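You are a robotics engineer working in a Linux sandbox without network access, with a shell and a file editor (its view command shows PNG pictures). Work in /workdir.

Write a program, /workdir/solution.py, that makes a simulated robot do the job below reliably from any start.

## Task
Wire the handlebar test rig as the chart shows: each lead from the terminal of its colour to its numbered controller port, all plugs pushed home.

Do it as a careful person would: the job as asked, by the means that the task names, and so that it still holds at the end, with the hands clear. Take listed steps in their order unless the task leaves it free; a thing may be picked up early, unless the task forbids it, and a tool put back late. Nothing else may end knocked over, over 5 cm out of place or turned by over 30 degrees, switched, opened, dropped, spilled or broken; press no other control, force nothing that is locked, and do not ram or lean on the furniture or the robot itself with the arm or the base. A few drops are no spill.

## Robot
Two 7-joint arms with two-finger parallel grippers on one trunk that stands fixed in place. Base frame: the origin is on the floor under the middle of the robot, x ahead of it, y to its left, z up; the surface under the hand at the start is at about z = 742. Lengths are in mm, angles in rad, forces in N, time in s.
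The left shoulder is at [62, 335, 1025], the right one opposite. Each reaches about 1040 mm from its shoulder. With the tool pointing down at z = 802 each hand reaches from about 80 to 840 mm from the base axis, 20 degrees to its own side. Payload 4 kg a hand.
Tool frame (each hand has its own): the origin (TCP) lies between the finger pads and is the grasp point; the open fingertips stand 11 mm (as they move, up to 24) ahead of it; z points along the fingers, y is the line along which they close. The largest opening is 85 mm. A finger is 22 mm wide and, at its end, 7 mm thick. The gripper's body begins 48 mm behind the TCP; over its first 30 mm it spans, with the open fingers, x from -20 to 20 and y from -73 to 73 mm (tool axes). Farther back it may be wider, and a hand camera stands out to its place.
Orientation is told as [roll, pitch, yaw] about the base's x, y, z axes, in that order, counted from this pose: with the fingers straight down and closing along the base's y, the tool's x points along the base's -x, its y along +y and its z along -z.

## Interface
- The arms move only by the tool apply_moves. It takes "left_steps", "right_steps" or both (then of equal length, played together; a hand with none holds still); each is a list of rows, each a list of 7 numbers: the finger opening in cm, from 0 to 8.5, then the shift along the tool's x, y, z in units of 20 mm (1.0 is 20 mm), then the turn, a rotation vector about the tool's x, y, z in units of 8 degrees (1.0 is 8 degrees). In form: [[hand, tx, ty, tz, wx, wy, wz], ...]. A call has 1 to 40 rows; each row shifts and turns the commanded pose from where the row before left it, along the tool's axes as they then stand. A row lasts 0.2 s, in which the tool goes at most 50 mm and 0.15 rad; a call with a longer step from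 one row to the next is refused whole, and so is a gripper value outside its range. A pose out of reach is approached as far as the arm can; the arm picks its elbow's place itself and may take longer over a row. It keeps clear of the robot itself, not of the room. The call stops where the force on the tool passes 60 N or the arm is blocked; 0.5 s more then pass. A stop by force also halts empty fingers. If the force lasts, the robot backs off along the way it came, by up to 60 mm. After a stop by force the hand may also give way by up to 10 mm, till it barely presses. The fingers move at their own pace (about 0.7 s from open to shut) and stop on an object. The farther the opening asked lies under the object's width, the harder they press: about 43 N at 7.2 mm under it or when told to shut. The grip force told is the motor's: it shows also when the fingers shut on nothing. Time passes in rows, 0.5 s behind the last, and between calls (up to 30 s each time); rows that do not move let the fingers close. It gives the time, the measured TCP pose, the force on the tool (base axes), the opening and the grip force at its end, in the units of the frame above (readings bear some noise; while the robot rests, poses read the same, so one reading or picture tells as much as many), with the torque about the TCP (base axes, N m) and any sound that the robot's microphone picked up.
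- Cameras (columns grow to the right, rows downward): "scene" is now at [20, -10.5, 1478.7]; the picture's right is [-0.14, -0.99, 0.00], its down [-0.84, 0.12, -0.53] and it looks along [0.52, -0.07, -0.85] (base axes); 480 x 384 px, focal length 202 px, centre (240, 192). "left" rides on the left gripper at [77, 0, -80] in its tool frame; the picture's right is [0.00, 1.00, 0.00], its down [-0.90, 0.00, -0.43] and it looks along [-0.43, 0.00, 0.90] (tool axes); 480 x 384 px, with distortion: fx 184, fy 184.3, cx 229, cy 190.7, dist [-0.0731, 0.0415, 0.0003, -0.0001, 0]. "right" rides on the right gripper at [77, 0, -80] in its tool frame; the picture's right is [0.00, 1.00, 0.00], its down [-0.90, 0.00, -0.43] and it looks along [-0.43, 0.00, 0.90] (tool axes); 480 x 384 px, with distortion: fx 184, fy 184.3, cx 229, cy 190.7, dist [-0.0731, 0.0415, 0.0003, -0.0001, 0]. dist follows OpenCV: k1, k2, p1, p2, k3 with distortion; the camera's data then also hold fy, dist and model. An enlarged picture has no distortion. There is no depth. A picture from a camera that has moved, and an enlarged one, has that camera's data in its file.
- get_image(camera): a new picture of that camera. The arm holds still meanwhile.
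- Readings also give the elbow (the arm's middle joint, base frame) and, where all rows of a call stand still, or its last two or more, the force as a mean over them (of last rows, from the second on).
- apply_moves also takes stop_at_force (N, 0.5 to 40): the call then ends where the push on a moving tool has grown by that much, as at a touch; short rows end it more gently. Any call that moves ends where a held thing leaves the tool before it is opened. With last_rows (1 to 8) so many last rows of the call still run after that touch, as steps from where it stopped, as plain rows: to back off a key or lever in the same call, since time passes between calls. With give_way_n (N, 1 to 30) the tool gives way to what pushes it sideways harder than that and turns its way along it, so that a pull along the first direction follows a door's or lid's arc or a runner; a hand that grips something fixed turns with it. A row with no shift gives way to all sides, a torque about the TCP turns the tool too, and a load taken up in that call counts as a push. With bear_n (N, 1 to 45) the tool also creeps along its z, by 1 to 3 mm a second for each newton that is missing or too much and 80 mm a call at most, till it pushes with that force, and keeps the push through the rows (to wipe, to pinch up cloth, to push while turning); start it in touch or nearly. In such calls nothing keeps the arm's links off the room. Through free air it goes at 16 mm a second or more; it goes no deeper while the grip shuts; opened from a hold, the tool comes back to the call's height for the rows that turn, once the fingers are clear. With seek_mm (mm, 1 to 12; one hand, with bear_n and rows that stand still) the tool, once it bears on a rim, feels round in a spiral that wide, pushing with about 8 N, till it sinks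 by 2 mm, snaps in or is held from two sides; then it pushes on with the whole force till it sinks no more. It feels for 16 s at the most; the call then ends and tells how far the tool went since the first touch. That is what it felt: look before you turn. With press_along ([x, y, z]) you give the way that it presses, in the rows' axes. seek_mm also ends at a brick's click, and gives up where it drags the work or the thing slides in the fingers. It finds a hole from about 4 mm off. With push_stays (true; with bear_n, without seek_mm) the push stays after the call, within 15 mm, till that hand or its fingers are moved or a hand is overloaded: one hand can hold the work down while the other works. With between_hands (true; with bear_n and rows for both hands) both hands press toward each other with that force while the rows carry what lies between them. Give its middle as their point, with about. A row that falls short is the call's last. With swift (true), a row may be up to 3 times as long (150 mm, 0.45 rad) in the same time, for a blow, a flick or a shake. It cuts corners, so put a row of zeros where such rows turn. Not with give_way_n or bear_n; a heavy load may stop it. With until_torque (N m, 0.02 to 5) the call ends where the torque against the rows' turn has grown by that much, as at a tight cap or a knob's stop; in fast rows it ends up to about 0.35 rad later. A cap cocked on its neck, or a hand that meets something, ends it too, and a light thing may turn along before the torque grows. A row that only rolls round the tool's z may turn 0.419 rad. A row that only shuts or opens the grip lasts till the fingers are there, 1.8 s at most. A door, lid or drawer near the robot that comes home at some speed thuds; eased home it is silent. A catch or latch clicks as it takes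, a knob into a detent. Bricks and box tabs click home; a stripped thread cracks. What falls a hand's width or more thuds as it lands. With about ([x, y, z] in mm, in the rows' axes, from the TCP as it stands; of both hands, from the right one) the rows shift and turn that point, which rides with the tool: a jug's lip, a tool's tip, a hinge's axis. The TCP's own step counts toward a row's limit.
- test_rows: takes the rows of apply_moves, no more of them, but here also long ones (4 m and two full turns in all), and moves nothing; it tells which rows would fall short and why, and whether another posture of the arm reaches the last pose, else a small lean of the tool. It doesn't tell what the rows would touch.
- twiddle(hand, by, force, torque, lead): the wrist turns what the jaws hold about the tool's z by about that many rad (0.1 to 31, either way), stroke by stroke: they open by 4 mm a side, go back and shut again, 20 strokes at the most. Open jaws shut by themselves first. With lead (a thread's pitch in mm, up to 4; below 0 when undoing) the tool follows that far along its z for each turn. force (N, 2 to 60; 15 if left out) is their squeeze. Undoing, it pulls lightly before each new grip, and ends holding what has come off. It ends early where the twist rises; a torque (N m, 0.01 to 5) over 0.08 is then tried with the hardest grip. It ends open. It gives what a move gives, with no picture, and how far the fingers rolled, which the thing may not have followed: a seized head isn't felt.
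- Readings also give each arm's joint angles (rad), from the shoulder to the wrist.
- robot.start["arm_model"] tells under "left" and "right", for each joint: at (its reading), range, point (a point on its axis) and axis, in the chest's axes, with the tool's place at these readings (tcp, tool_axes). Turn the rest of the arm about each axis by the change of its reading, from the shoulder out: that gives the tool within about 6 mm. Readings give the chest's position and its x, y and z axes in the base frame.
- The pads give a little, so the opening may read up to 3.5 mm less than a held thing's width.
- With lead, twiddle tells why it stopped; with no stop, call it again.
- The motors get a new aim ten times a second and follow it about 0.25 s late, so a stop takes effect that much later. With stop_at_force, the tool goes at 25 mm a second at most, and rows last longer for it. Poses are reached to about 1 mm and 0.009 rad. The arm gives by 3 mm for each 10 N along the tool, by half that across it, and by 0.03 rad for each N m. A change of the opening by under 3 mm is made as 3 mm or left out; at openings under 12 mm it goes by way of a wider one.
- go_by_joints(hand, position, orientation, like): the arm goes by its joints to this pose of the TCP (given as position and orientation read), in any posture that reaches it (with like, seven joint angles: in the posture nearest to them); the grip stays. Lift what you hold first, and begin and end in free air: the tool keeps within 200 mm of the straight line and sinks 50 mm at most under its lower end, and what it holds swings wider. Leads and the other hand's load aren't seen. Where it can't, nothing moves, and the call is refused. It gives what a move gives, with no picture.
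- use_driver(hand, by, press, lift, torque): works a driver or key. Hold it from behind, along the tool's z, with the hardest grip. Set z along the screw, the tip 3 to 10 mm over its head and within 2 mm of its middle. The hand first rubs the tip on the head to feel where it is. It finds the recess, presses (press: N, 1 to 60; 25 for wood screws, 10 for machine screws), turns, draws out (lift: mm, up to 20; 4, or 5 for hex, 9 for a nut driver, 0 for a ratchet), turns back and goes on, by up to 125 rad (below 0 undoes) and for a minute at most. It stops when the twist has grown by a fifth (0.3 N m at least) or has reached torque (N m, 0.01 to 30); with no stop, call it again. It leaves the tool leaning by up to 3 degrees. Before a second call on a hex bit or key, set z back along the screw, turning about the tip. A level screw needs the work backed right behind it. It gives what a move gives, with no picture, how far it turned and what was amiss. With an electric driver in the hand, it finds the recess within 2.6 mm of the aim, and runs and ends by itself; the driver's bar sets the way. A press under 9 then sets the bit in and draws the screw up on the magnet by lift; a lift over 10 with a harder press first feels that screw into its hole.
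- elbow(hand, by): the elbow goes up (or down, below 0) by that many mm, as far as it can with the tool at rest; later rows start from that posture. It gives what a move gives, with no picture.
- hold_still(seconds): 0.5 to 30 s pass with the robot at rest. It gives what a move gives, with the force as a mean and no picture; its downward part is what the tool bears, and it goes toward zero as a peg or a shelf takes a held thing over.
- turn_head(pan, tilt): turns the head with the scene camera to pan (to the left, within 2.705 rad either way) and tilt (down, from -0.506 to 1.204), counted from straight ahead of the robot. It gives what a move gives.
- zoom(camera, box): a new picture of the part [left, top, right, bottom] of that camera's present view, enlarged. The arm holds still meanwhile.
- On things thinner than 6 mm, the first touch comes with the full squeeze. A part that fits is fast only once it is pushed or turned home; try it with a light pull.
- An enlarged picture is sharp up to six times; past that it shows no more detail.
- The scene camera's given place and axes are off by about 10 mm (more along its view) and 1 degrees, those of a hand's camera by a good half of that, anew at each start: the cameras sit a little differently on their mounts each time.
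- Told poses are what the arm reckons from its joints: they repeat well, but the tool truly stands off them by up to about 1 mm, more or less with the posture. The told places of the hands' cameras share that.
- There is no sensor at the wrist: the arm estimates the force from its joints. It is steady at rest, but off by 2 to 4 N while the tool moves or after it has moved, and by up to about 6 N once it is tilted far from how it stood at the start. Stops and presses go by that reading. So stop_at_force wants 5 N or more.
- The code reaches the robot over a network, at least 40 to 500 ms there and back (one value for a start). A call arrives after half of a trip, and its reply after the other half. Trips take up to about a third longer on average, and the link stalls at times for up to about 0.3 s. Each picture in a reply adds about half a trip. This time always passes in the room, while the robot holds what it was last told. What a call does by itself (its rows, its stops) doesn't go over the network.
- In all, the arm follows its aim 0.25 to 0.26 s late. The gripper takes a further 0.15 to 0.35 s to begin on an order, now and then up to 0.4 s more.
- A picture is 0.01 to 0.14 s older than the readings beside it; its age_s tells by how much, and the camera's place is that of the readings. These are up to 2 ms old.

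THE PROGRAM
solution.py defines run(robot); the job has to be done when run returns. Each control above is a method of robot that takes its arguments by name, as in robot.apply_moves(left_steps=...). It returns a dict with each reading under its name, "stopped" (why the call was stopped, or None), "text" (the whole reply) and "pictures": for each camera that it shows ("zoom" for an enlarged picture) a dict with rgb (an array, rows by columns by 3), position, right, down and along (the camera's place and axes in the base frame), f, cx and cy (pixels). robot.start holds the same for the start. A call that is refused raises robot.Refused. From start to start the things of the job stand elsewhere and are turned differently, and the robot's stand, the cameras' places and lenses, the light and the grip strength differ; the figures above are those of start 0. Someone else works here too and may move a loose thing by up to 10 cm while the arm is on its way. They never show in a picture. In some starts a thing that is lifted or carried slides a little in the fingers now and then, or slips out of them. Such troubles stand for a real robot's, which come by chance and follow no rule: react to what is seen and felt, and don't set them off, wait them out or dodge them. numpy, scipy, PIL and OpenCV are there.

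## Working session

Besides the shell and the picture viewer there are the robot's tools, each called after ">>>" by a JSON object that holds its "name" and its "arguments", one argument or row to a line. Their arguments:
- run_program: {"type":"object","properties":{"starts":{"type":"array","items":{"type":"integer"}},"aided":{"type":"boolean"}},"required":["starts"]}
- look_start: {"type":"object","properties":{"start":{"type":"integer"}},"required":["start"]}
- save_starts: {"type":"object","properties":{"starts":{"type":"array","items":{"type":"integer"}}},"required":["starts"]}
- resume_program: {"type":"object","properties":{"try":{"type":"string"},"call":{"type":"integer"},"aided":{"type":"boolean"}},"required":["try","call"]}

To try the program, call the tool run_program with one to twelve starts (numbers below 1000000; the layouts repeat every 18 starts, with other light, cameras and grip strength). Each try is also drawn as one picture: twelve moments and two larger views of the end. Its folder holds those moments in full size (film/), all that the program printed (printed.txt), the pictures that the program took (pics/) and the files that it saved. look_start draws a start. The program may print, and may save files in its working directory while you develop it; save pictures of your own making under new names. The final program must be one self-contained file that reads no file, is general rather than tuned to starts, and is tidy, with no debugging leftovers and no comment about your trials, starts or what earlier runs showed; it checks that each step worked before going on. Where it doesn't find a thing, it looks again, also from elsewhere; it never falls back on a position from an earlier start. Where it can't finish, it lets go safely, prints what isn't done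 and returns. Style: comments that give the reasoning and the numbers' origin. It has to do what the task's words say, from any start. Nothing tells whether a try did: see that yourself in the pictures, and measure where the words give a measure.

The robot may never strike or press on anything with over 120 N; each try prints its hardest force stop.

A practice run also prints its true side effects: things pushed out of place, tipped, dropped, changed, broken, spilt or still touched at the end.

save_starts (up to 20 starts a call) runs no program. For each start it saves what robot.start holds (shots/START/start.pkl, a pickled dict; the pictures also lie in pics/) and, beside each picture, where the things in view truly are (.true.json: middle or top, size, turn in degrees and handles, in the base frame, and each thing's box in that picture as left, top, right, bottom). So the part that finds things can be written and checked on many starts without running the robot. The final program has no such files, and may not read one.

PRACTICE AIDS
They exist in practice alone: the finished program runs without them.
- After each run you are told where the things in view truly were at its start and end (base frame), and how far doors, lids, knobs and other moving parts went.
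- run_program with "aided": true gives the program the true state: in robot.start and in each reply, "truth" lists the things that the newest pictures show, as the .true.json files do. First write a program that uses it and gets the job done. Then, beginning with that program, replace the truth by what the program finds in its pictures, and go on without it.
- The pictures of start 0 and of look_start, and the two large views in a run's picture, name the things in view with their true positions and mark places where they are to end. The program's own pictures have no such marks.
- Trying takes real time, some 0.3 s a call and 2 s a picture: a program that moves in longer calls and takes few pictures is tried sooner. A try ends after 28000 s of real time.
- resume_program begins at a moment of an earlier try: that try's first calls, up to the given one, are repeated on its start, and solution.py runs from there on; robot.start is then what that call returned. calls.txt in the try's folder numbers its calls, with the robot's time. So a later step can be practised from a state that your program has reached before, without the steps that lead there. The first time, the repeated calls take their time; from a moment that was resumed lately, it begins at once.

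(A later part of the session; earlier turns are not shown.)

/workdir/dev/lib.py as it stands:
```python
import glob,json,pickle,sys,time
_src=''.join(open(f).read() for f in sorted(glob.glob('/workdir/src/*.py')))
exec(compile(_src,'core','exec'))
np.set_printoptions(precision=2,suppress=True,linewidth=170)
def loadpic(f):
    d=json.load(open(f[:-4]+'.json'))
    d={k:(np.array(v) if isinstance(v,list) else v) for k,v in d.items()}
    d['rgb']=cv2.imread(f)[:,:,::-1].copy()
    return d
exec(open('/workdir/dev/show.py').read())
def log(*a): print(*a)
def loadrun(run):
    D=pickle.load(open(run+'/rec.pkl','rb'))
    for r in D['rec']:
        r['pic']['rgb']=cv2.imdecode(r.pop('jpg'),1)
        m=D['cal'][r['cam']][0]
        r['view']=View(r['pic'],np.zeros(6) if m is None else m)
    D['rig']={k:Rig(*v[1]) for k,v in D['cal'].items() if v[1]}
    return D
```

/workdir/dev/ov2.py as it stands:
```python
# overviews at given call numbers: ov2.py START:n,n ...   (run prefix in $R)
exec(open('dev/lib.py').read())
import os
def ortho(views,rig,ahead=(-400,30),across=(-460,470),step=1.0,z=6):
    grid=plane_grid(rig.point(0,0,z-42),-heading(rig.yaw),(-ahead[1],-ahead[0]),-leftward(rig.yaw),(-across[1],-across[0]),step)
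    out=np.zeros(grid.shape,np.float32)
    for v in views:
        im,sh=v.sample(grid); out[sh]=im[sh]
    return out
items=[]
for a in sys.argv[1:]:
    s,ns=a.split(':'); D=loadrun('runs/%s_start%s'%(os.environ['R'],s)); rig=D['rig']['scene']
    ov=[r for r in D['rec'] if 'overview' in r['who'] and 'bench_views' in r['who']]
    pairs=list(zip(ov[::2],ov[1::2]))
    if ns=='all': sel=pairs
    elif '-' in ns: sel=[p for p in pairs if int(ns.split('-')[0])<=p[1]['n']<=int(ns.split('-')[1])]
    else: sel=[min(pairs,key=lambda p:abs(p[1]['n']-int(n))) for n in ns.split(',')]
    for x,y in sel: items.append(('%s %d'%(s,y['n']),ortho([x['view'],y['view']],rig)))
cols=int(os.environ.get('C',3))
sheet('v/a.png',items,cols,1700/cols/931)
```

>>> {"name": "run_program", "arguments": {
  "starts": [41,47,48,51,118,140,142,143,144,145,146,147],
  "aided": true
}}

```text
start 41: the program ran to its end; ended at 1015 s after 486 calls; force stops 0; side effects: none; picture: runs/021_start41/film.png
truly, at the start (base frame, mm): white rig lead middle [419.0, -36.0, 745.0]; white lead plug middle [546.0, 2.0, 748.0], turned -86.0 degrees; white lead plug middle [548.0, -69.0, 748.0], turned -90.0 degrees; red rig lead middle [461.0, -303.0, 746.0]; red lead plug middle [588.0, -280.0, 748.0], turned -99.0 degrees; red lead plug middle [588.0, -353.0, 748.0], turned -95.0 degrees; green rig lead middle [436.0, 295.0, 745.0]; green lead plug middle [570.0, 290.0, 748.0], turned -108.0 degrees; green lead plug middle [547.0, 222.0, 748.0], turned -108.0 degrees; blue rig lead middle [464.0, 62.0, 746.0]; blue lead plug middle [548.0, 167.0, 748.0], turned -55.0 degrees; blue lead plug middle [588.0, 108.0, 748.0], turned -56.0 degrees; yellow rig lead middle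 [454.0, -242.0, 745.0]; yellow lead plug middle [536.0, -137.0, 748.0], turned -53.0 degrees; yellow lead plug middle [578.0, -195.0, 748.0], turned -55.0 degrees
truly, at the end (base frame, mm): white rig lead middle [534.0, 110.0, 765.0]; white lead plug middle [623.0, 279.0, 784.0], turned -89.0 degrees; white lead plug middle [623.0, -61.0, 784.0], turned -91.0 degrees; red rig lead middle [502.0, 102.0, 763.0]; red lead plug middle [623.0, 189.0, 784.0], turned -90.0 degrees; red lead plug middle [623.0, 7.0, 784.0], turned -90.0 degrees; green rig lead middle [503.0, -1.0, 762.0]; green lead plug middle [623.0, 99.0, 784.0], turned -90.0 degrees; green lead plug middle [623.0, -95.0, 784.0], turned -90.0 degrees; blue rig lead middle [503.0, -120.0, 762.0]; blue lead plug middle [623.0, -27.0, 784.0], turned -90.0 degrees; blue lead plug middle [623.0, -221.0, 784.0], turned -90.0 degrees; yellow rig lead middle [505.0, -214.0, 760.0]; yellow lead plug middle [623.0, -129.0, 784.0], turned -90.0 degrees; yellow lead plug middle [623.0, -311.0, 784.0], turned -90.0 degrees; folded blue t-shirt middle [407.0, 514.0, 769.0], turned -89.0 degrees
Setback with the green lead: the plug is not cleanly in the fingers.
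Setback with the green lead: the arm does not reach.
Setback with the red lead: the arm does not reach.
The white lead runs from its terminal to port 3; both plugs are home.
The red lead runs from its terminal to port 1; both plugs are home.
The green lead runs from its terminal to port 4; both plugs are home.
The blue lead runs from its terminal to port 2; both plugs are home.
The yellow lead runs from its terminal to port 5; both plugs are home.

start 47: the program ran to its end; ended at 920 s after 388 calls; force stops 0; side effects: none; picture: runs/021_start47/film.png
truly, at the start (base frame, mm): white rig lead middle [413.0, 30.0, 745.0]; white lead plug middle [540.0, -11.0, 748.0], turned -124.0 degrees; white lead plug middle [500.0, -71.0, 748.0], turned -124.0 degrees; red rig lead middle [404.0, -311.0, 745.0]; red lead plug middle [531.0, -271.0, 748.0], turned -88.0 degrees; red lead plug middle [533.0, -343.0, 748.0], turned -88.0 degrees; green rig lead middle [409.0, 154.0, 745.0]; green lead plug middle [539.0, 183.0, 748.0], turned -93.0 degrees; green lead plug middle [535.0, 111.0, 748.0], turned -93.0 degrees; blue rig lead middle [333.0, 63.0, 743.0]; blue lead plug middle [465.0, 71.0, 748.0], turned -102.0 degrees; blue lead plug middle [453.0, 6.0, 748.0], turned -98.0 degrees; yellow rig lead middle [399.0, -186.0, 745.0]; yellow lead plug middle [522.0, -134.0, 748.0], turned -82.0 degrees; yellow lead plug middle [531.0, -205.0, 748.0], turned -82.0 degrees; scrap tray middle [552.0, -469.0, 756.0], turned -90.0 degrees
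truly, at the end (base frame, mm): white rig lead middle [532.0, 107.0, 766.0]; white lead plug middle [623.0, 278.0, 784.0], turned -87.0 degrees; white lead plug middle [623.0, -61.0, 784.0], turned -90.0 degrees; red rig lead middle [502.0, 101.0, 764.0]; red lead plug middle [623.0, 7.0, 784.0], turned -90.0 degrees; green rig lead middle [503.0, 2.0, 760.0]; green lead plug middle [623.0, 99.0, 784.0], turned -89.0 degrees; green lead plug middle [623.0, -95.0, 784.0], turned -91.0 degrees; blue rig lead middle [503.0, -127.0, 764.0]; blue lead plug middle [623.0, -27.0, 784.0], turned -90.0 degrees; blue lead plug middle [623.0, -221.0, 784.0], turned -90.0 degrees; yellow rig lead middle [502.0, -228.0, 762.0]; yellow lead plug middle [623.0, -129.0, 784.0], turned -89.0 degrees; yellow lead plug middle [623.0, -311.0, 784.0], turned -90.0 degrees; folded blue t-shirt middle [407.0, 514.0, 769.0], turned -89.0 degrees; red knurled nut middle [532.0, -629.0, 859.0], turned -90.0 degrees
The white lead runs from its terminal to port 3; both plugs are home.
The red lead runs from its terminal to port 1; both plugs are home.
The green lead runs from its terminal to port 4; both plugs are home.
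The blue lead runs from its terminal to port 2; both plugs are home.
The yellow lead runs from its terminal to port 5; both plugs are home.

start 48: the program ran to its end; ended at 725 s after 345 calls; force stops 0; side effects: none; picture: runs/021_start48/film.png
truly, at the start (base frame, mm): white rig lead middle [461.0, -122.0, 745.0]; white lead plug middle [592.0, -98.0, 748.0], turned -95.0 degrees; white lead plug middle [586.0, -169.0, 748.0], turned -95.0 degrees; red rig lead middle [466.0, -409.0, 745.0]; red lead plug middle [595.0, -376.0, 748.0], turned -91.0 degrees; red lead plug middle [593.0, -448.0, 748.0], turned -91.0 degrees; green rig lead middle [409.0, 124.0, 744.0]; green lead plug middle [522.0, 196.0, 748.0], turned -71.0 degrees; green lead plug middle [539.0, 134.0, 748.0], turned -76.0 degrees; blue rig lead middle [450.0, 56.0, 746.0]; blue lead plug middle [584.0, 72.0, 748.0], turned -98.0 degrees; blue lead plug middle [569.0, -1.0, 748.0], turned -103.0 degrees; yellow rig lead middle [454.0, -254.0, 745.0]; yellow lead plug middle [584.0, -223.0, 748.0], turned -92.0 degrees; yellow lead plug middle [581.0, -295.0, 748.0], turned -92.0 degrees; scrap tray middle [602.0, -569.0, 756.0], turned -90.0 degrees
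truly, at the end (base frame, mm): white rig lead middle [584.0, 9.0, 762.0]; white lead plug middle [672.0, 179.0, 784.0], turned -88.0 degrees; white lead plug middle [673.0, -160.0, 784.0], turned -91.0 degrees; red rig lead middle [552.0, 1.0, 763.0]; red lead plug middle [673.0, -93.0, 784.0], turned -90.0 degrees; green rig lead middle [553.0, -100.0, 764.0]; green lead plug middle [673.0, -1.0, 785.0], turned -90.0 degrees; green lead plug middle [673.0, -195.0, 784.0], turned -90.0 degrees; blue rig lead middle [553.0, -227.0, 763.0]; blue lead plug middle [673.0, -127.0, 784.0], turned -89.0 degrees; blue lead plug middle [673.0, -321.0, 784.0], turned -90.0 degrees; yellow rig lead middle [552.0, -327.0, 762.0]; yellow lead plug middle [673.0, -229.0, 784.0], turned -89.0 degrees; yellow lead plug middle [673.0, -411.0, 784.0], turned -90.0 degrees; folded blue t-shirt middle [456.0, 414.0, 769.0], turned -89.0 degrees; folded blue t-shirt middle [474.0, 419.0, 749.0], turned -91.0 degrees
Setback with the yellow lead: the fingers came down on something.
The white lead runs from its terminal to port 3; both plugs are home.
The red lead runs from its terminal to port 1; both plugs are home.
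The green lead runs from its terminal to port 4; both plugs are home.
The blue lead runs from its terminal to port 2; both plugs are home.
The yellow lead runs from its terminal to port 5; both plugs are home.

start 51: the program ran to its end; ended at 675 s after 349 calls; force stops 0; side effects: none; picture: runs/021_start51/film.png
truly, at the start (base frame, mm): white rig lead middle [427.0, -51.0, 745.0]; white lead plug middle [551.0, -2.0, 748.0], turned -84.0 degrees; white lead plug middle [558.0, -74.0, 748.0], turned -84.0 degrees; red rig lead middle [391.0, -320.0, 746.0]; red lead plug middle [500.0, -244.0, 748.0], turned -72.0 degrees; red lead plug middle [524.0, -312.0, 748.0], turned -70.0 degrees; green rig lead middle [361.0, 90.0, 745.0]; green lead plug middle [455.0, 185.0, 748.0], turned -60.0 degrees; green lead plug middle [490.0, 120.0, 748.0], turned -61.0 degrees; blue rig lead middle [441.0, 89.0, 745.0]; blue lead plug middle [562.0, 146.0, 748.0], turned -82.0 degrees; blue lead plug middle [573.0, 74.0, 748.0], turned -81.0 degrees; yellow rig lead middle [442.0, -240.0, 745.0]; yellow lead plug middle [558.0, -156.0, 748.0], turned -69.0 degrees; yellow lead plug middle [565.0, -231.0, 748.0], turned -63.0 degrees
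truly, at the end (base frame, mm): white rig lead middle [534.0, 109.0, 762.0]; white lead plug middle [623.0, 279.0, 784.0], turned -89.0 degrees; white lead plug middle [623.0, -61.0, 784.0], turned -91.0 degrees; red rig lead middle [502.0, 101.0, 763.0]; red lead plug middle [623.0, 189.0, 784.0], turned -90.0 degrees; red lead plug middle [623.0, 7.0, 784.0], turned -90.0 degrees; green rig lead middle [503.0, -2.0, 763.0]; green lead plug middle [623.0, -95.0, 784.0], turned -90.0 degrees; blue rig lead middle [503.0, -126.0, 763.0]; blue lead plug middle [623.0, -27.0, 784.0], turned -90.0 degrees; blue lead plug middle [623.0, -221.0, 784.0], turned -90.0 degrees; yellow rig lead middle [502.0, -227.0, 762.0]; yellow lead plug middle [623.0, -129.0, 784.0], turned -90.0 degrees; yellow lead plug middle [623.0, -311.0, 784.0], turned -90.0 degrees; folded blue t-shirt middle [407.0, 514.0, 769.0], turned -89.0 degrees; red knurled nut middle [532.0, -629.0, 859.0], turned -90.0 degrees
The white lead runs from its terminal to port 3; both plugs are home.
The red lead runs from its terminal to port 1; both plugs are home.
The green lead runs from its terminal to port 4; both plugs are home.
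The blue lead runs from its terminal to port 2; both plugs are home.
The yellow lead runs from its terminal to port 5; both plugs are home.

start 118: the program ran to its end; ended at 785 s after 338 calls; force stops 0; side effects: none; picture: runs/021_start118/film.png
truly, at the start (base frame, mm): white rig lead middle [442.0, -17.0, 746.0]; white lead plug middle [573.0, 20.0, 748.0], turned -85.0 degrees; white lead plug middle [568.0, -50.0, 748.0], turned -90.0 degrees; red rig lead middle [411.0, -324.0, 745.0]; red lead plug middle [523.0, -252.0, 748.0], turned -73.0 degrees; red lead plug middle [545.0, -321.0, 748.0], turned -73.0 degrees; green rig lead middle [395.0, 315.0, 744.0]; green lead plug middle [524.0, 282.0, 748.0], turned -120.0 degrees; green lead plug middle [488.0, 220.0, 748.0], turned -120.0 degrees; blue rig lead middle [420.0, 46.0, 745.0]; blue lead plug middle [531.0, 126.0, 748.0], turned -68.0 degrees; blue lead plug middle [549.0, 59.0, 748.0], turned -72.0 degrees; yellow rig lead middle [405.0, -203.0, 745.0]; yellow lead plug middle [519.0, -134.0, 748.0], turned -74.0 degrees; yellow lead plug middle [539.0, -203.0, 748.0], turned -74.0 degrees; folded blue t-shirt middle [406.0, 514.0, 769.0], turned -89.0 degrees
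truly, at the end (base frame, mm): white rig lead middle [534.0, 109.0, 762.0]; white lead plug middle [623.0, 279.0, 784.0], turned -89.0 degrees; white lead plug middle [623.0, -60.0, 784.0], turned -91.0 degrees; red rig lead middle [502.0, 101.0, 763.0]; red lead plug middle [623.0, 7.0, 784.0], turned -90.0 degrees; green rig lead middle [503.0, 0.0, 762.0]; green lead plug middle [623.0, -95.0, 784.0], turned -91.0 degrees; blue rig lead middle [503.0, -126.0, 763.0]; blue lead plug middle [623.0, -27.0, 784.0], turned -89.0 degrees; blue lead plug middle [623.0, -221.0, 784.0], turned -90.0 degrees; yellow rig lead middle [502.0, -222.0, 762.0]; yellow lead plug middle [623.0, -129.0, 784.0], turned -89.0 degrees; yellow lead plug middle [623.0, -311.0, 784.0], turned -90.0 degrees; folded blue t-shirt middle [406.0, 514.0, 769.0], turned -89.0 degrees; red knurled nut middle [532.0, -629.0, 859.0], turned -90.0 degrees; brass axle sleeve middle [532.0, -629.0, 844.0], turned -90.0 degrees
The white lead runs from its terminal to port 3; both plugs are home.
The red lead runs from its terminal to port 1; both plugs are home.
The green lead runs from its terminal to port 4; both plugs are home.
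The blue lead runs from its terminal to port 2; both plugs are home.
The yellow lead runs from its terminal to port 5; both plugs are home.

start 140: the program ran to its end; ended at 909 s after 403 calls; force stops 0; side effects: none; picture: runs/021_start140/film.png
truly, at the start (base frame, mm): white rig lead middle [516.0, -32.0, 745.0]; white lead plug middle [647.0, -4.0, 748.0], turned -94.0 degrees; white lead plug middle [642.0, -76.0, 748.0], turned -94.0 degrees; red rig lead middle [434.0, -273.0, 745.0]; red lead plug middle [567.0, -283.0, 748.0], turned -110.0 degrees; red lead plug middle [543.0, -351.0, 748.0], turned -110.0 degrees; green rig lead middle [442.0, 145.0, 745.0]; green lead plug middle [550.0, 224.0, 748.0], turned -69.0 degrees; green lead plug middle [575.0, 156.0, 748.0], turned -70.0 degrees; blue rig lead middle [410.0, 11.0, 745.0]; blue lead plug middle [543.0, 16.0, 748.0], turned -103.0 degrees; blue lead plug middle [527.0, -54.0, 748.0], turned -104.0 degrees; yellow rig lead middle [441.0, -142.0, 745.0]; yellow lead plug middle [574.0, -131.0, 748.0], turned -101.0 degrees; yellow lead plug middle [561.0, -202.0, 748.0], turned -101.0 degrees; folded blue t-shirt middle [456.0, 464.0, 769.0], turned -89.0 degrees
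truly, at the end (base frame, mm): white rig lead middle [583.0, 60.0, 765.0]; white lead plug middle [673.0, 229.0, 784.0], turned -89.0 degrees; white lead plug middle [673.0, -111.0, 784.0], turned -90.0 degrees; red rig lead middle [552.0, 53.0, 763.0]; red lead plug middle [673.0, -43.0, 784.0], turned -90.0 degrees; green rig lead middle [554.0, -47.0, 760.0]; green lead plug middle [673.0, 49.0, 784.0], turned -89.0 degrees; green lead plug middle [673.0, -145.0, 784.0], turned -90.0 degrees; blue rig lead middle [553.0, -173.0, 763.0]; blue lead plug middle [673.0, -77.0, 784.0], turned -90.0 degrees; blue lead plug middle [673.0, -271.0, 784.0], turned -90.0 degrees; yellow rig lead middle [552.0, -274.0, 762.0]; yellow lead plug middle [673.0, -179.0, 784.0], turned -90.0 degrees; yellow lead plug middle [673.0, -361.0, 784.0], turned -90.0 degrees; folded blue t-shirt middle [456.0, 464.0, 769.0], turned -89.0 degrees; folded blue t-shirt middle [473.0, 469.0, 749.0], turned -91.0 degrees
Setback with the red lead: the arm does not reach.
The white lead runs from its terminal to port 3; both plugs are home.
The red lead runs from its terminal to port 1; both plugs are home.
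The green lead runs from its terminal to port 4; both plugs are home.
The blue lead runs from its terminal to port 2; both plugs are home.
The yellow lead runs from its terminal to port 5; both plugs are home.

start 142: the program ran to its end; ended at 884 s after 423 calls; force stops 0; side effects: none; picture: runs/021_start142/film.png
truly, at the start (base frame, mm): white rig lead middle [442.0, 33.0, 745.0]; white lead plug middle [575.0, 41.0, 748.0], turned -102.0 degrees; white lead plug middle [560.0, -30.0, 748.0], turned -102.0 degrees; red rig lead middle [444.0, -198.0, 745.0]; red lead plug middle [578.0, -200.0, 748.0], turned -107.0 degrees; red lead plug middle [557.0, -269.0, 748.0], turned -107.0 degrees; green rig lead middle [427.0, 260.0, 745.0]; green lead plug middle [543.0, 322.0, 748.0], turned -77.0 degrees; green lead plug middle [562.0, 253.0, 748.0], turned -85.0 degrees; blue rig lead middle [381.0, 193.0, 746.0]; blue lead plug middle [508.0, 167.0, 748.0], turned -115.0 degrees; blue lead plug middle [480.0, 97.0, 748.0], turned -121.0 degrees; yellow rig lead middle [408.0, -101.0, 745.0]; yellow lead plug middle [536.0, -63.0, 748.0], turned -89.0 degrees; yellow lead plug middle [537.0, -135.0, 748.0], turned -89.0 degrees
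truly, at the end (base frame, mm): white rig lead middle [534.0, 159.0, 763.0]; white lead plug middle [623.0, 329.0, 784.0], turned -89.0 degrees; white lead plug middle [623.0, -11.0, 784.0], turned -91.0 degrees; red rig lead middle [502.0, 149.0, 764.0]; red lead plug middle [623.0, 239.0, 784.0], turned -90.0 degrees; red lead plug middle [623.0, 57.0, 784.0], turned -90.0 degrees; green rig lead middle [503.0, 50.0, 762.0]; green lead plug middle [623.0, -45.0, 784.0], turned -90.0 degrees; blue rig lead middle [503.0, -75.0, 763.0]; blue lead plug middle [623.0, 23.0, 784.0], turned -90.0 degrees; blue lead plug middle [623.0, -171.0, 784.0], turned -90.0 degrees; yellow rig lead middle [502.0, -171.0, 762.0]; yellow lead plug middle [623.0, -79.0, 784.0], turned -90.0 degrees; yellow lead plug middle [623.0, -261.0, 784.0], turned -90.0 degrees; red knurled nut middle [532.0, -579.0, 859.0], turned -90.0 degrees; brass axle sleeve middle [532.0, -579.0, 844.0], turned -90.0 degrees
Setback with the red lead: the arm does not reach.
Setback with the red lead: the plug is not where it seemed to be.
Setback with the red lead: the fingers came down on something.
The white lead runs from its terminal to port 3; both plugs are home.
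The red lead runs from its terminal to port 1; both plugs are home.
The green lead runs from its terminal to port 4; both plugs are home.
The blue lead runs from its terminal to port 2; both plugs are home.
The yellow lead runs from its terminal to port 5; both plugs are home.

start 143: the program ran to its end; ended at 780 s after 434 calls; force stops 0; side effects: none; picture: runs/021_start143/film.png
truly, at the start (base frame, mm): white rig lead middle [437.0, 101.0, 745.0]; white lead plug middle [570.0, 92.0, 748.0], turned -109.0 degrees; white lead plug middle [546.0, 24.0, 748.0], turned -109.0 degrees; red rig lead middle [403.0, -261.0, 745.0]; red lead plug middle [534.0, -237.0, 748.0], turned -95.0 degrees; red lead plug middle [528.0, -308.0, 748.0], turned -95.0 degrees; green rig lead middle [388.0, 216.0, 745.0]; green lead plug middle [469.0, 321.0, 748.0], turned -54.0 degrees; green lead plug middle [515.0, 263.0, 748.0], turned -55.0 degrees; blue rig lead middle [364.0, 163.0, 746.0]; blue lead plug middle [493.0, 200.0, 748.0], turned -88.0 degrees; blue lead plug middle [492.0, 130.0, 748.0], turned -90.0 degrees; yellow rig lead middle [389.0, -28.0, 745.0]; yellow lead plug middle [521.0, -41.0, 748.0], turned -112.0 degrees; yellow lead plug middle [495.0, -108.0, 748.0], turned -112.0 degrees; scrap tray middle [552.0, -419.0, 756.0], turned -90.0 degrees
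truly, at the end (base frame, mm): white rig lead middle [532.0, 164.0, 762.0]; white lead plug middle [623.0, 329.0, 784.0], turned -89.0 degrees; white lead plug middle [622.0, -10.0, 784.0], turned -93.0 degrees; red rig lead middle [502.0, 154.0, 764.0]; red lead plug middle [623.0, 57.0, 784.0], turned -90.0 degrees; green rig lead middle [503.0, 58.0, 762.0]; green lead plug middle [623.0, -45.0, 784.0], turned -91.0 degrees; blue rig lead middle [520.0, -35.0, 773.0]; blue lead plug middle [623.0, 23.0, 784.0], turned -90.0 degrees; blue lead plug middle [623.0, -171.0, 784.0], turned -91.0 degrees; yellow rig lead middle [502.0, -178.0, 762.0]; yellow lead plug middle [623.0, -79.0, 784.0], turned -89.0 degrees; yellow lead plug middle [623.0, -261.0, 784.0], turned -90.0 degrees; red knurled nut middle [532.0, -579.0, 859.0], turned -90.0 degrees; black retaining plate middle [524.0, -579.0, 828.0], turned -90.0 degrees; stripped gear middle [501.0, -579.0, 812.0], turned -90.0 degrees
Setback with the red lead: the arm does not reach.
Setback with the red lead: the hand was stopped on its way.
The white lead runs from its terminal to port 3; both plugs are home.
The red lead runs from its terminal to port 1; both plugs are home.
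The green lead runs from its terminal to port 4; both plugs are home.
The blue lead runs from its terminal to port 2; both plugs are home.
The yellow lead runs from its terminal to port 5; both plugs are home.

start 144: the program ran to its end; ended at 997 s after 499 calls; force stops 0; side effects: none; picture: runs/021_start144/film.png
truly, at the start (base frame, mm): white rig lead middle [424.0, -204.0, 745.0]; white lead plug middle [573.0, -186.0, 748.0], turned -100.0 degrees; white lead plug middle [526.0, -260.0, 748.0], turned -88.0 degrees; red rig lead middle [433.0, -333.0, 746.0]; red lead plug middle [566.0, -341.0, 748.0], turned -109.0 degrees; red lead plug middle [542.0, -409.0, 748.0], turned -111.0 degrees; green rig lead middle [339.0, 58.0, 744.0]; green lead plug middle [467.0, 93.0, 748.0], turned -91.0 degrees; green lead plug middle [467.0, 21.0, 748.0], turned -91.0 degrees; blue rig lead middle [435.0, 28.0, 745.0]; blue lead plug middle [562.0, 69.0, 748.0], turned -88.0 degrees; blue lead plug middle [565.0, -3.0, 748.0], turned -88.0 degrees; yellow rig lead middle [444.0, -253.0, 746.0]; yellow lead plug middle [576.0, -220.0, 748.0], turned -89.0 degrees; yellow lead plug middle [569.0, -290.0, 748.0], turned -93.0 degrees; scrap tray middle [552.0, -569.0, 756.0], turned -90.0 degrees
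truly, at the end (base frame, mm): white rig lead middle [533.0, 10.0, 762.0]; white lead plug middle [623.0, 179.0, 784.0], turned -88.0 degrees; white lead plug middle [623.0, -160.0, 784.0], turned -92.0 degrees; red rig lead middle [502.0, 0.0, 765.0]; red lead plug middle [623.0, 89.0, 784.0], turned -90.0 degrees; red lead plug middle [623.0, -93.0, 785.0], turned -90.0 degrees; green rig lead middle [503.0, -96.0, 765.0]; green lead plug middle [623.0, -1.0, 784.0], turned -90.0 degrees; green lead plug middle [623.0, -195.0, 784.0], turned -90.0 degrees; blue rig lead middle [503.0, -224.0, 763.0]; blue lead plug middle [623.0, -127.0, 784.0], turned -89.0 degrees; blue lead plug middle [623.0, -321.0, 784.0], turned -90.0 degrees; yellow rig lead middle [502.0, -318.0, 762.0]; yellow lead plug middle [623.0, -229.0, 784.0], turned -90.0 degrees; yellow lead plug middle [623.0, -411.0, 784.0], turned -90.0 degrees; folded blue t-shirt middle [406.0, 414.0, 769.0], turned -89.0 degrees
Setback with the white lead: the arm does not reach.
Setback with the green lead: the fingers did not close on the cord.
Setback with the red lead: the arm does not reach.
Setback with the red lead: the fingers came down on something.
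The white lead runs from its terminal to port 3; both plugs are home.
The red lead runs from its terminal to port 1; both plugs are home.
The green lead runs from its terminal to port 4; both plugs are home.
The blue lead runs from its terminal to port 2; both plugs are home.
The yellow lead runs from its terminal to port 5; both plugs are home.

start 145: the program ran to its end; ended at 789 s after 383 calls; force stops 0; side effects: none; picture: runs/021_start145/film.png
truly, at the start (base frame, mm): white rig lead middle [507.0, 41.0, 745.0]; white lead plug middle [631.0, 90.0, 748.0], turned -84.0 degrees; white lead plug middle [639.0, 18.0, 748.0], turned -84.0 degrees; red rig lead middle [398.0, -178.0, 745.0]; red lead plug middle [531.0, -168.0, 748.0], turned -104.0 degrees; red lead plug middle [517.0, -239.0, 748.0], turned -104.0 degrees; green rig lead middle [400.0, 169.0, 744.0]; green lead plug middle [520.0, 226.0, 748.0], turned -81.0 degrees; green lead plug middle [532.0, 155.0, 748.0], turned -80.0 degrees; blue rig lead middle [471.0, 184.0, 746.0]; blue lead plug middle [588.0, 234.0, 748.0], turned -78.0 degrees; blue lead plug middle [602.0, 163.0, 748.0], turned -78.0 degrees; yellow rig lead middle [484.0, -193.0, 745.0]; yellow lead plug middle [591.0, -113.0, 748.0], turned -69.0 degrees; yellow lead plug middle [617.0, -180.0, 748.0], turned -69.0 degrees; scrap tray middle [602.0, -419.0, 756.0], turned -90.0 degrees
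truly, at the end (base frame, mm): white rig lead middle [585.0, 159.0, 762.0]; white lead plug middle [673.0, 329.0, 784.0], turned -90.0 degrees; white lead plug middle [673.0, -11.0, 784.0], turned -91.0 degrees; red rig lead middle [552.0, 152.0, 763.0]; red lead plug middle [673.0, 57.0, 784.0], turned -90.0 degrees; green rig lead middle [553.0, 54.0, 760.0]; green lead plug middle [673.0, -45.0, 784.0], turned -91.0 degrees; blue rig lead middle [555.0, -68.0, 763.0]; blue lead plug middle [673.0, 23.0, 784.0], turned -90.0 degrees; blue lead plug middle [673.0, -171.0, 784.0], turned -91.0 degrees; yellow rig lead middle [553.0, -174.0, 760.0]; yellow lead plug middle [673.0, -79.0, 784.0], turned -90.0 degrees; yellow lead plug middle [673.0, -261.0, 784.0], turned -90.0 degrees; red knurled nut middle [582.0, -579.0, 859.0], turned -90.0 degrees; stripped gear middle [551.0, -579.0, 812.0], turned -90.0 degrees; folded blue t-shirt middle [457.0, 564.0, 769.0], turned -89.0 degrees
Setback with the green lead: the fingers did not close on the plug.
The white lead runs from its terminal to port 3; both plugs are home.
The red lead runs from its terminal to port 1; both plugs are home.
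The green lead runs from its terminal to port 4; both plugs are home.
The blue lead runs from its terminal to port 2; both plugs are home.
The yellow lead runs from its terminal to port 5; both plugs are home.

start 146: the program ran to its end; ended at 855 s after 383 calls; force stops 0; side effects: none; picture: runs/021_start146/film.png
truly, at the start (base frame, mm): white rig lead middle [439.0, -96.0, 745.0]; white lead plug middle [537.0, -6.0, 748.0], turned -63.0 degrees; white lead plug middle [570.0, -70.0, 748.0], turned -63.0 degrees; red rig lead middle [437.0, -278.0, 745.0]; red lead plug middle [570.0, -263.0, 748.0], turned -95.0 degrees; red lead plug middle [559.0, -333.0, 748.0], turned -100.0 degrees; green rig lead middle [440.0, 224.0, 745.0]; green lead plug middle [569.0, 259.0, 748.0], turned -91.0 degrees; green lead plug middle [568.0, 187.0, 748.0], turned -91.0 degrees; blue rig lead middle [343.0, 72.0, 744.0]; blue lead plug middle [469.0, 117.0, 748.0], turned -86.0 degrees; blue lead plug middle [474.0, 46.0, 748.0], turned -86.0 degrees; yellow rig lead middle [440.0, -202.0, 745.0]; yellow lead plug middle [548.0, -122.0, 748.0], turned -69.0 degrees; yellow lead plug middle [572.0, -189.0, 748.0], turned -74.0 degrees; folded blue t-shirt middle [407.0, 514.0, 769.0], turned -89.0 degrees
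truly, at the end (base frame, mm): white rig lead middle [535.0, 109.0, 761.0]; white lead plug middle [623.0, 278.0, 784.0], turned -88.0 degrees; white lead plug middle [623.0, -61.0, 784.0], turned -90.0 degrees; red rig lead middle [531.0, 45.0, 779.0]; red lead plug middle [623.0, 188.0, 784.0], turned -88.0 degrees; red lead plug middle [623.0, 7.0, 784.0], turned -90.0 degrees; green rig lead middle [503.0, 1.0, 762.0]; green lead plug middle [623.0, 99.0, 784.0], turned -90.0 degrees; green lead plug middle [623.0, -95.0, 784.0], turned -90.0 degrees; blue rig lead middle [537.0, -89.0, 779.0]; blue lead plug middle [623.0, -27.0, 784.0], turned -90.0 degrees; blue lead plug middle [623.0, -221.0, 784.0], turned -91.0 degrees; yellow rig lead middle [556.0, -160.0, 784.0]; yellow lead plug middle [623.0, -129.0, 784.0], turned -89.0 degrees; yellow lead plug middle [623.0, -310.0, 784.0], turned -92.0 degrees; folded blue t-shirt middle [407.0, 514.0, 769.0], turned -89.0 degrees
Setback with the white lead: the fingers did not close on the plug.
The white lead runs from its terminal to port 3; both plugs are home.
The red lead runs from its terminal to port 1; both plugs are home.
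The green lead runs from its terminal to port 4; both plugs are home.
The blue lead runs from its terminal to port 2; both plugs are home.
The yellow lead runs from its terminal to port 5; both plugs are home.

start 147: the program ran to its end; ended at 1061 s after 483 calls; force stops 0; side effects: none; picture: runs/021_start147/film.png
truly, at the start (base frame, mm): white rig lead middle [444.0, -191.0, 746.0]; white lead plug middle [550.0, -109.0, 748.0], turned -68.0 degrees; white lead plug middle [576.0, -175.0, 748.0], turned -71.0 degrees; red rig lead middle [383.0, -352.0, 745.0]; red lead plug middle [517.0, -339.0, 748.0], turned -100.0 degrees; red lead plug middle [503.0, -410.0, 748.0], turned -102.0 degrees; green rig lead middle [388.0, 163.0, 745.0]; green lead plug middle [516.0, 201.0, 748.0], turned -89.0 degrees; green lead plug middle [517.0, 129.0, 748.0], turned -89.0 degrees; blue rig lead middle [462.0, -50.0, 745.0]; blue lead plug middle [559.0, 41.0, 748.0], turned -62.0 degrees; blue lead plug middle [592.0, -23.0, 748.0], turned -62.0 degrees; yellow rig lead middle [416.0, -275.0, 745.0]; yellow lead plug middle [534.0, -243.0, 748.0], turned -89.0 degrees; yellow lead plug middle [555.0, -306.0, 748.0], turned -89.0 degrees; scrap tray middle [552.0, -569.0, 756.0], turned -90.0 degrees
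truly, at the end (base frame, mm): white rig lead middle [534.0, 9.0, 761.0]; white lead plug middle [623.0, 179.0, 784.0], turned -89.0 degrees; white lead plug middle [623.0, -161.0, 784.0], turned -90.0 degrees; red rig lead middle [527.0, -6.0, 761.0]; red lead plug middle [623.0, -93.0, 784.0], turned -90.0 degrees; green rig lead middle [503.0, -98.0, 762.0]; green lead plug middle [623.0, -1.0, 784.0], turned -90.0 degrees; green lead plug middle [623.0, -195.0, 784.0], turned -90.0 degrees; blue rig lead middle [503.0, -225.0, 763.0]; blue lead plug middle [623.0, -127.0, 784.0], turned -90.0 degrees; blue lead plug middle [623.0, -321.0, 784.0], turned -90.0 degrees; yellow rig lead middle [502.0, -322.0, 762.0]; yellow lead plug middle [623.0, -229.0, 784.0], turned -90.0 degrees; yellow lead plug middle [623.0, -411.0, 784.0], turned -91.0 degrees; folded blue t-shirt middle [406.0, 414.0, 769.0], turned -89.0 degrees; folded blue t-shirt middle [424.0, 419.0, 749.0], turned -91.0 degrees
Setback with the red lead: the arm does not reach.
Setback with the red lead: the fingers did not close on the cord.
Setback with the red lead: the fingers did not close on the cord.
Setback with the red lead: the fingers did not close on the cord.
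Setback with the red lead: the plug is not where it seemed to be.
Setback with the red lead: the fingers did not close on the cord.
The white lead runs from its terminal to port 3; both plugs are home.
The red lead runs from its terminal to port 1; both plugs are home.
The green lead runs from its terminal to port 4; both plugs are home.
The blue lead runs from its terminal to port 2; both plugs are home.
The yellow lead runs from its terminal to port 5; both plugs are home.
```

```bash
cd /workdir && python3 dev/lg2.py runs/021_* | sed -E 's/SHORT[^(]*\(row [0-9]+: /SHORT(/g' | cut -c1-1300; grep -h -B3 "does not reach" runs/021_*/log.txt | grep SHORT | sed -E 's/SHORT[^(]*//' | cut -c1-150
```

```text
# runs/021_start118
37 yellow yellow R 0 from[-97 -142] 16 ; 63 yellow 5 R 0 from[-117 -72] 17 ; 89 white white L 0 from[-63 81] 6 ; 115 white 3 R 0 from[-66 15] -50 ; 141 blue blue R 0 from[-87 119] 18 ; 175 blue 2 L 0 from[-228 121] 86 ; 201 green 4 R 0 from[-148 280] -29 ; 227 green green L 0 from[-110 341] 70 ; 255 red red R 20 from[-113 -191] 16 ; 291 red 1 R 0 from[-280 -89] -105 ; brush [0 2] -0 ; back out
# runs/021_start140
10 SHORT(joint 4 at its end (1  ; 38 yellow yellow R 0 from[-125 -90] -10 ; 64 yellow 5 R 0 from[-109 -19] 37 ; 90 green 4 R 0 ; 91 SHORT(joint 4 at its end (1 i from[-110 268] 22 ; 115 green green L 0 from[-138 335] 76 ; 141 white white L 0 from[-38 107] -4 ; 176 white 3 R 0 from[-230 53] -87 ; brush [0 0] 0 ; 207 blue blue R 0 from[-128 73] -13 ; brush [-2 0] 0 ; back out ; 247 blue 2 R 0 from[-227 117] 86 ; 274 red red R 35 from[-118 -172] -20 ; 292 SHORT(joint 1 at its end (1  ; 293 SHORT(joint 1 at its end (1 i ; 294 SHORT(joint 1 at its end (1 i ; !! 294 red the arm does not reach
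298 SHORT(joint 1 at its end (1 i ; 299 SHORT(joint 1 at its end (1 i ; 301 SHORT(joint 1 at its end (1  ; 302 SHORT(joint 1 at its end (1 i ; 306 SHORT(joint 1 at its end (1 ; 310 red red L 0 from[-96 247] 9 ; brush [3 -2] -1 ; 329 SHORT(joint 1 at its end (1 i ; 346 SHORT(joint 1 at its end (1 ; 350 red 1 R 0 from[-249 32] -77 ; brush [-1 5] -0 ; back out ; 380 SHORT(joint 4 at its end (1
# runs/021_start142
37 yellow yellow R 0 from[-100 -125] 0 ; 63 yellow 5 R 0 from[-99 -52] 28 ; back out ; 90 white white L 0 from[-61 52] -13 ; 115 white 3 R 0 from[-77 -16] -53 ; 140 blue blue R 0 from[-157 107] -32 ; brush [0 0] 0 ; back out ; 180 blue 2 L 0 from[-248 46] 89 ; 207 green 4 L 0 from[-75 265] 5 ; 241 green green L 0 from[-240 295] 89 ; 267 red red R 35 from[-59 -190] -17 ; 285 SHORT(joint 1 at its end (1  ; 286 SHORT(joint 1 at its end (1 i ; 287 SHORT(joint 1 at its end (1 i ; !! 287 red the arm does not reach
292 SHORT(joint 1 at its end (1 i ; 293 SHORT(joint 1 at its end (1  ; 296 SHORT(joint 1 at its end (1 i ; 297 SHORT(joint 1 at its end (1  ; 298 SHORT(joint 1 at its end (1 ; 300 HEARD thud ; 305 red red L 0 from[-174 169] -43 ; brush [0 0] 0 ; back out ; 345 red 1 L 0 ; !! 349 red the plug is not where it seemed to be
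359 search red [-191 -21] 96 0 ; 359 tow red R 0 [-185 -28] [25 -43 0] ; !! 362 red the fingers came down on something
368 red 1 R 0 from[-180 -39] -137 ; brush [2 -2] 0 ; back out
# runs/021_start143
37 yellow yellow R 0 from[-142 -97] -22 ; 62 yellow 5 R 0 from[-112 -29] 27 ; 88 white white L 0 from[-66 103] -18 ; 113 white 3 L 0 from[-90 34] -51 ; 136 SHORT(joint 4 at its end (1 ; 139 blue blue R 0 from[-143 147] -16 ; brush [-19 -3] 0 ; back out ; 179 blue 2 L 0 from[-155 191] 46 ; brush [-23 10] -0 ; back out ; 211 green 4 L 0 from[-139 235] 90 ; brush [-6 -0] -0 ; 251 green green L 0 from[-222 266] 79 ; 278 red red R 35 from[-102 -225] -3 ; brush [0 2] 0 ; 301 SHORT(joint 1 at its end (1  ; 302 SHORT(joint 1 at its end (1  ; 303 SHORT(joint 1 at its end (1  ; !! 303 red the arm does not reach
308 SHORT(joint 1 at its end (1  ; 309 SHORT(joint 1 at its end (1  ; 312 SHORT(joint 1 at its end (1 i ; 313 SHORT(joint 1 at its end (1 i ; 314 SHORT(joint 1 at its end (1 ; 316 HEARD thud ; 320 red red L 0 from[-119 89] -57 ; brush [-7 -4] -0 ; back out ; !stop@334 [-126 101 -14] [3 -2 1] ; !! 335 red the hand was stopped on its way
341 tow red L 0 [-221 184] [-60 103 0] ; 354 red red L 0 from[-181 195] -54 ; brush [0 0] -0 ; back out ; 386 red 1 L 0 from[-254 11] -75
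# runs/021_start144
11 SHORT(joint 4 at its end (1  ; 40 yellow yellow R 0 from[-67 -128] -2 ; 66 yellow 5 R 0 from[-61 -59] -1 ; 92 white white R 20 from[-63 -24] -9 ; 110 SHORT(joint 1 at its end (1  ; 111 SHORT(joint 1 at its end (1  ; 112 SHORT(joint 1 at its end (1  ; !! 112 white the arm does not reach
117 SHORT(joint 1 at its end (1 i ; 118 SHORT(joint 1 at its end (1  ; 121 SHORT(joint 1 at its end (1 i ; 122 SHORT(joint 1 at its end (1 i ; 123 SHORT(joint 1 at its end (1 ; 125 HEARD thud ; 130 white white L 0 from[-118 278] 6 ; 155 white 3 R 0 from[-233 41] -83 ; 180 blue blue R 0 from[-71 158] 2 ; 214 blue 2 R 0 from[-211 92] 78 ; 240 green 4 R 0 from[-114 231] 16 ; brush [8 -7] 0 ; 282 search green [-100 241] 94 0 ; 282 tow green L 0 [-90 238] [-115 31 0] ; !! 287 green the fingers did not close on the cord
297 search green [-99 241] 94 0 ; 297 tow green R 0 [-156 120] [-69 -40 0] ; 310 green green L 0 from[-119 213] 80 ; brush [-0 -2] 1 ; back out ; 347 search red [-80 -255] 105 2 ; 347 red red R 20 from[-70 -179] -19 ; brush [0 0] 0 ; 370 SHORT(joint 1 at its end (1 i ; 371 SHORT(joint 1 at its end (1 i ; 372 SHORT(joint 1 at its end (1  ; !! 372 red the arm does not reach
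376 SHORT(joint 1 at its end (1  ; 377 SHORT(joint 1 at its end (1 i ; 379 SHORT(joint 1 at its end (1  ; 380 SHORT(joint 1 at its end (1 i ; 384 SHORT(joint 1 at its end (1 ; 388 red red L 0 from[-97 233] 21 ; brush [0 0] 1 ; 407 SHORT(joint 1 at its end (1 i ; 424 SHORT(joint 1 at its end (1 ; 428 red 1 R 0 from[-184 98] -79 ; brush [7 -7] 0 ; high 13 ; !! 438 red the fingers came down on something
444 red 1 R 0 from[-205 106] -97 ; brush [-5 6] 0 ; back out
# runs/021_start145
37 yellow yellow R 0 from[-69 -168] 22 ; 62 yellow 5 R 0 from[-95 -101] 21 ; 87 white white L 0 from[-55 102] 6 ; 113 white 3 L 20 ; 114 SHORT(joint 7 at its end (1 i from[-46 29] -43 ; 139 green 4 R 0 from[-153 166] 6 ; brush [-12 4] 0 ; back out ; 178 green green R 35 from[-263 222] -140 ; brush [-4 15] 0 ; !! 190 green the fingers did not close on the plug
196 green green L 0 from[-228 231] 166 ; brush [1 -6] 0 ; back out ; 228 blue blue L 35 from[-84 175] 16 ; brush [0 0] 0 ; 267 blue 2 L 0 from[-222 151] 87 ; 289 SHORT(joint 4 at its end (1 ; 292 red red L 0 ; 293 SHORT(joint 4 at its end (1 i from[-155 -157] -11 ; brush [0 0] 0 ; 330 red 1 L 0 from[-263 -42] -92
# runs/021_start146
38 yellow yellow R 0 from[-64 -127] 15 ; 63 yellow 5 R 0 from[-88 -61] 21 ; 89 white white L 0 from[-99 56] 29 ; 123 white 3 R 0 from[-234 83] -77 ; brush [1 -5] -0 ; 135 STOP stopped in row 1 (right hand): the held thing left the tool; the comma ; !! 135 white the fingers did not close on the plug
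141 white 3 R 0 from[-226 80] -83 ; 167 blue blue R 0 from[-161 107] 2 ; back out ; 193 blue 2 L 0 from[-167 178] 69 ; brush [0 0] 0 ; 224 green 4 R 0 ; 225 SHORT(joint 4 at its end ( from[-67 248] -0 ; 258 green green L 0 from[-245 236] 101 ; 286 red red R 20 from[-66 -206] 20 ; 316 STOP stopped in row 2 (right hand): the arm was blocked; the commanded pose ; 317 STOP stopped in row 14 (right hand): the arm was blocked; the commanded pos ; 320 SHORT(joint 4 at its end (1 ; seek 7 None No ; 331 SHORT(joint 4 at its end (1 ; 335 red 1 R 0 from[-85 -107] -22 ; brush [3 1] -0
# runs/021_start147
11 SHORT(joint 4 at its end (1  ; 40 yellow yellow R 0 from[-81 -145] 0 ; 66 yellow 5 R 0 from[-101 -79] -12 ; 91 white white L 0 from[-86 51] 25 ; 124 white 3 R 0 from[-228 68] -81 ; brush [-0 5] 0 ; back out ; 156 blue blue R 0 from[-43 138] 27 ; 189 blue 2 R 0 from[-212 126] 84 ; 215 green 4 R 0 from[-118 289] -0 ; brush [0 0] 0 ; back out ; 255 green green L 0 from[-212 265] 88 ; 281 red red R 20 from[-120 -178] -12 ; 299 SHORT(joint 1 at its end (1 i ; 300 SHORT(joint 1 at its end (1 i ; 301 SHORT(joint 1 at its end (1 i ; !! 301 red the arm does not reach
305 SHORT(joint 1 at its end (1  ; 306 SHORT(joint 1 at its end (1 i ; 308 SHORT(joint 1 at its end (1  ; 309 SHORT(joint 1 at its end (1 i ; 313 SHORT(joint 1 at its end (1 ; 317 red red L 0 from[-97 238] 18 ; brush [3 -1] 0 ; 336 SHORT(joint 1 at its end (1 i ; 352 SHORT(joint 1 at its end (1 ; 360 search red [-193 98] 94 0 ; 360 tow red R 0 [-170 92] [-0 -80 0] ; !! 365 red the fingers did not close on the cord
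375 search red [-196 100] 92 0 ; 375 tow red R 0 [-172 96] [-0 -80 0] ; !! 380 red the fingers did not close on the cord
390 search red [-198 100] 93 0 ; 390 tow red R 0 [-175 91] [35 -35 0] ; !! 395 red the fingers did not close on the cord
401 red 1 R 0 ; !! 405 red the plug is not where it seemed to be
416 search red [-197 102] 94 0 ; 416 tow red R 0 [-161 85] [25 -43 0] ; !! 421 red the fingers did not close on the cord
427 red 1 R 0 from[-191 93] 163 ; brush [9 -9] 0 ; back out
# runs/021_start41
38 yellow yellow R 0 from[-57 -134] 33 ; 65 yellow 5 R 0 from[-100 -75] 37 ; 91 white white L 0 from[-90 63] 5 ; 117 white 3 R 0 from[-87 -9] -45 ; 143 blue blue R 0 ; 144 SHORT(joint 4 at its end (1 i from[-48 169] 30 ; 177 blue 2 L 0 from[-228 141] 79 ; 203 green 4 L 20 from[-88 281] -17 ; brush [11 -13] -0 ; !! 216 green the plug is not cleanly in the fingers
222 green 4 L 20 from[-88 282] -20 ; brush [14 -5] 0 ; 245 SHORT(joint 1 at its end (1  ; 246 SHORT(joint 1 at its end (1 i ; 247 SHORT(joint 1 at its end (1 i ; !! 247 green the arm does not reach
251 SHORT(joint 1 at its end (1  ; 252 SHORT(joint 1 at its end (1 i ; 254 SHORT(joint 1 at its end (1  ; 255 SHORT(joint 1 at its end (1 i ; 259 SHORT(joint 1 at its end (1 ; 263 tow green R 0 [-224 5] [-60 103 0] ; 276 green 4 R 0 from[-187 41] -47 ; 290 SHORT(joint 1 at its end (1 i ; 308 SHORT(joint 1 at its end (1 ; 312 green green L 0 from[-237 152] 95 ; 339 tow red R 0 [-256 -216] [0 50 0] ; 353 red red R 35 from[-61 -225] -8 ; brush [0 2] 0 ; 376 SHORT(joint 1 at its end (1 i ; 377 SHORT(joint 1 at its end (1 i ; 378 SHORT(joint 1 at its end (1 i ; !! 378 red the arm does not reach
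382 SHORT(joint 1 at its end (1 i ; 383 SHORT(joint 1 at its end (1 i ; 385 SHORT(joint 1 at its end (1 i ; 386 SHORT(joint 1 at its end (1 i ; 387 SHORT(joint 1 at its end (1 ; 389 HEARD thud ; 394 red red L 0 from[-101 211] 17 ; 428 red 1 R 0 from[-166 43] -79 ; back out
# runs/021_start47
41 yellow yellow R 0 from[-105 -143] 9 ; 67 yellow 5 R 0 from[-113 -72] 21 ; 93 green 4 R 0 from[-101 171] -3 ; 119 green green L 0 from[-95 243] 41 ; 146 white white L 0 from[-95 49] -34 ; 184 search white [-169 42] 87 0 ; 184 tow white L 0 [-190 177] [-43 25 0] ; 198 white 3 R 0 from[-181 45] -123 ; brush [1 2] -0 ; back out ; 234 search blue [-151 11] 105 2 ; 234 blue blue R 0 from[-165 15] -27 ; brush [4 7] -0 ; back out ; 275 blue 2 L 0 from[-220 120] 89 ; 301 red red R 35 from[-105 -209] 2 ; brush [0 0] 0 ; 341 red 1 R 0 from[-279 -64] -94
# runs/021_start48
9 SHORT(joint 4 at its end (1 i ; 11 SHORT(joint 4 at its end (1  ; 39 yellow yellow R 0 from[-105 -134] -2 ; 65 yellow 5 R 0 from[-102 -62] 11 ; high 7 ; !! 70 yellow the fingers came down on something
76 yellow 5 R 0 from[-102 -62] 13 ; 102 white white L 0 ; 103 SHORT(joint 4 at its end (1 i from[-94 63] -5 ; 127 white 3 R 0 from[-100 -9] -64 ; 153 blue blue R 0 from[-117 160] -13 ; 186 blue 2 R 0 from[-218 108] 86 ; 212 green 4 R 0 from[-148 293] 13 ; 237 green green L 20 from[-164 353] 88 ; 263 red red R 20 from[-91 -215] -1 ; 297 red 1 R 0 from[-278 -88] -105 ; brush [0 2] -0 ; back out
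# runs/021_start51
40 yellow yellow R 0 from[-72 -168] 25 ; 65 yellow 5 R 0 from[-78 -93] 21 ; 91 white white L 0 from[-85 57] 3 ; 116 white 3 R 0 from[-77 -12] -59 ; 142 blue blue R 0 from[-61 135] 9 ; 176 blue 2 R 0 from[-180 67] 80 ; 202 green 4 R 0 from[-122 186] 25 ; brush [0 0] 0 ; 241 green green L 0 from[-217 214] 90 ; 268 red red L 0 ; 269 SHORT(joint 4 at its end (1 i from[-135 -182] 11 ; 301 red 1 R 0 from[-265 -40] -85 ; brush [-0 5] 0 ; back out
[292] (row 14: joint 1 at its end (1 is at the shoulder); short by 19.0 mm and 0.07 rad)
[293] (row 1: joint 1 at its end (1 is at the shoulder); short by 18.0 mm and 0.017 rad)
[294] (row 1: joint 1 at its end (1 is at the shoulder); short by 15.0 mm and 0.017 rad)
[285] (row 2: joint 1 at its end (1 is at the shoulder); short by 5.0 mm and 0.017 rad)
[286] (row 1: joint 1 at its end (1 is at the shoulder); short by 16.0 mm and 0.052 rad)
[287] (row 1: joint 1 at its end (1 is at the shoulder); short by 16.0 mm and 0.052 rad)
[301] (row 1: joint 1 at its end (1 is at the shoulder); short by 5.0 mm and 0.017 rad)
[302] (row 1: joint 1 at its end (1 is at the shoulder); short by 17.0 mm and 0.07 rad)
[303] (row 1: joint 1 at its end (1 is at the shoulder); short by 17.0 mm and 0.07 rad)
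[110] (row 4: joint 1 at its end (1 is at the shoulder); short by 7.0 mm and 0.035 rad)
[111] (row 1: joint 1 at its end (1 is at the shoulder); short by 19.0 mm and 0.07 rad)
[112] (row 1: joint 1 at its end (1 is at the shoulder); short by 18.0 mm and 0.07 rad)
[370] (row 13: joint 1 at its end (1 is at the shoulder); short by 16.0 mm and 0.052 rad)
[371] (row 1: joint 1 at its end (1 is at the shoulder); short by 15.0 mm and 0.035 rad)
[372] (row 1: joint 1 at its end (1 is at the shoulder); short by 9.0 mm and 0.017 rad)
[299] (row 14: joint 1 at its end (1 is at the shoulder); short by 10.0 mm and 0.035 rad)
[300] (row 1: joint 1 at its end (1 is at the shoulder); short by 14.0 mm and 0.017 rad)
[301] (row 1: joint 1 at its end (1 is at the shoulder); short by 17.0 mm and 0.017 rad)
[245] (row 11: joint 1 at its end (1 is at the shoulder); short by 6.0 mm and 0.017 rad)
[246] (row 1: joint 1 at its end (1 is at the shoulder); short by 16.0 mm and 0.035 rad)
[247] (row 1: joint 1 at its end (1 is at the shoulder); short by 15.0 mm and 0.035 rad)
[376] (row 10: joint 1 at its end (1 is at the shoulder); short by 10.0 mm and 0.035 rad)
[377] (row 1: joint 1 at its end (1 is at the shoulder); short by 15.0 mm and 0.052 rad)
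[378] (row 1: joint 1 at its end (1 is at the shoulder); short by 15.0 mm and 0.035 rad)
```

```bash
cd /workdir && R=021 C=3 python3 dev/ov2.py 41:999 47:999 48:999 51:999 118:999 140:999 142:999 143:999 144:999 145:999 146:999 147:999
```

```text
(no output)
```

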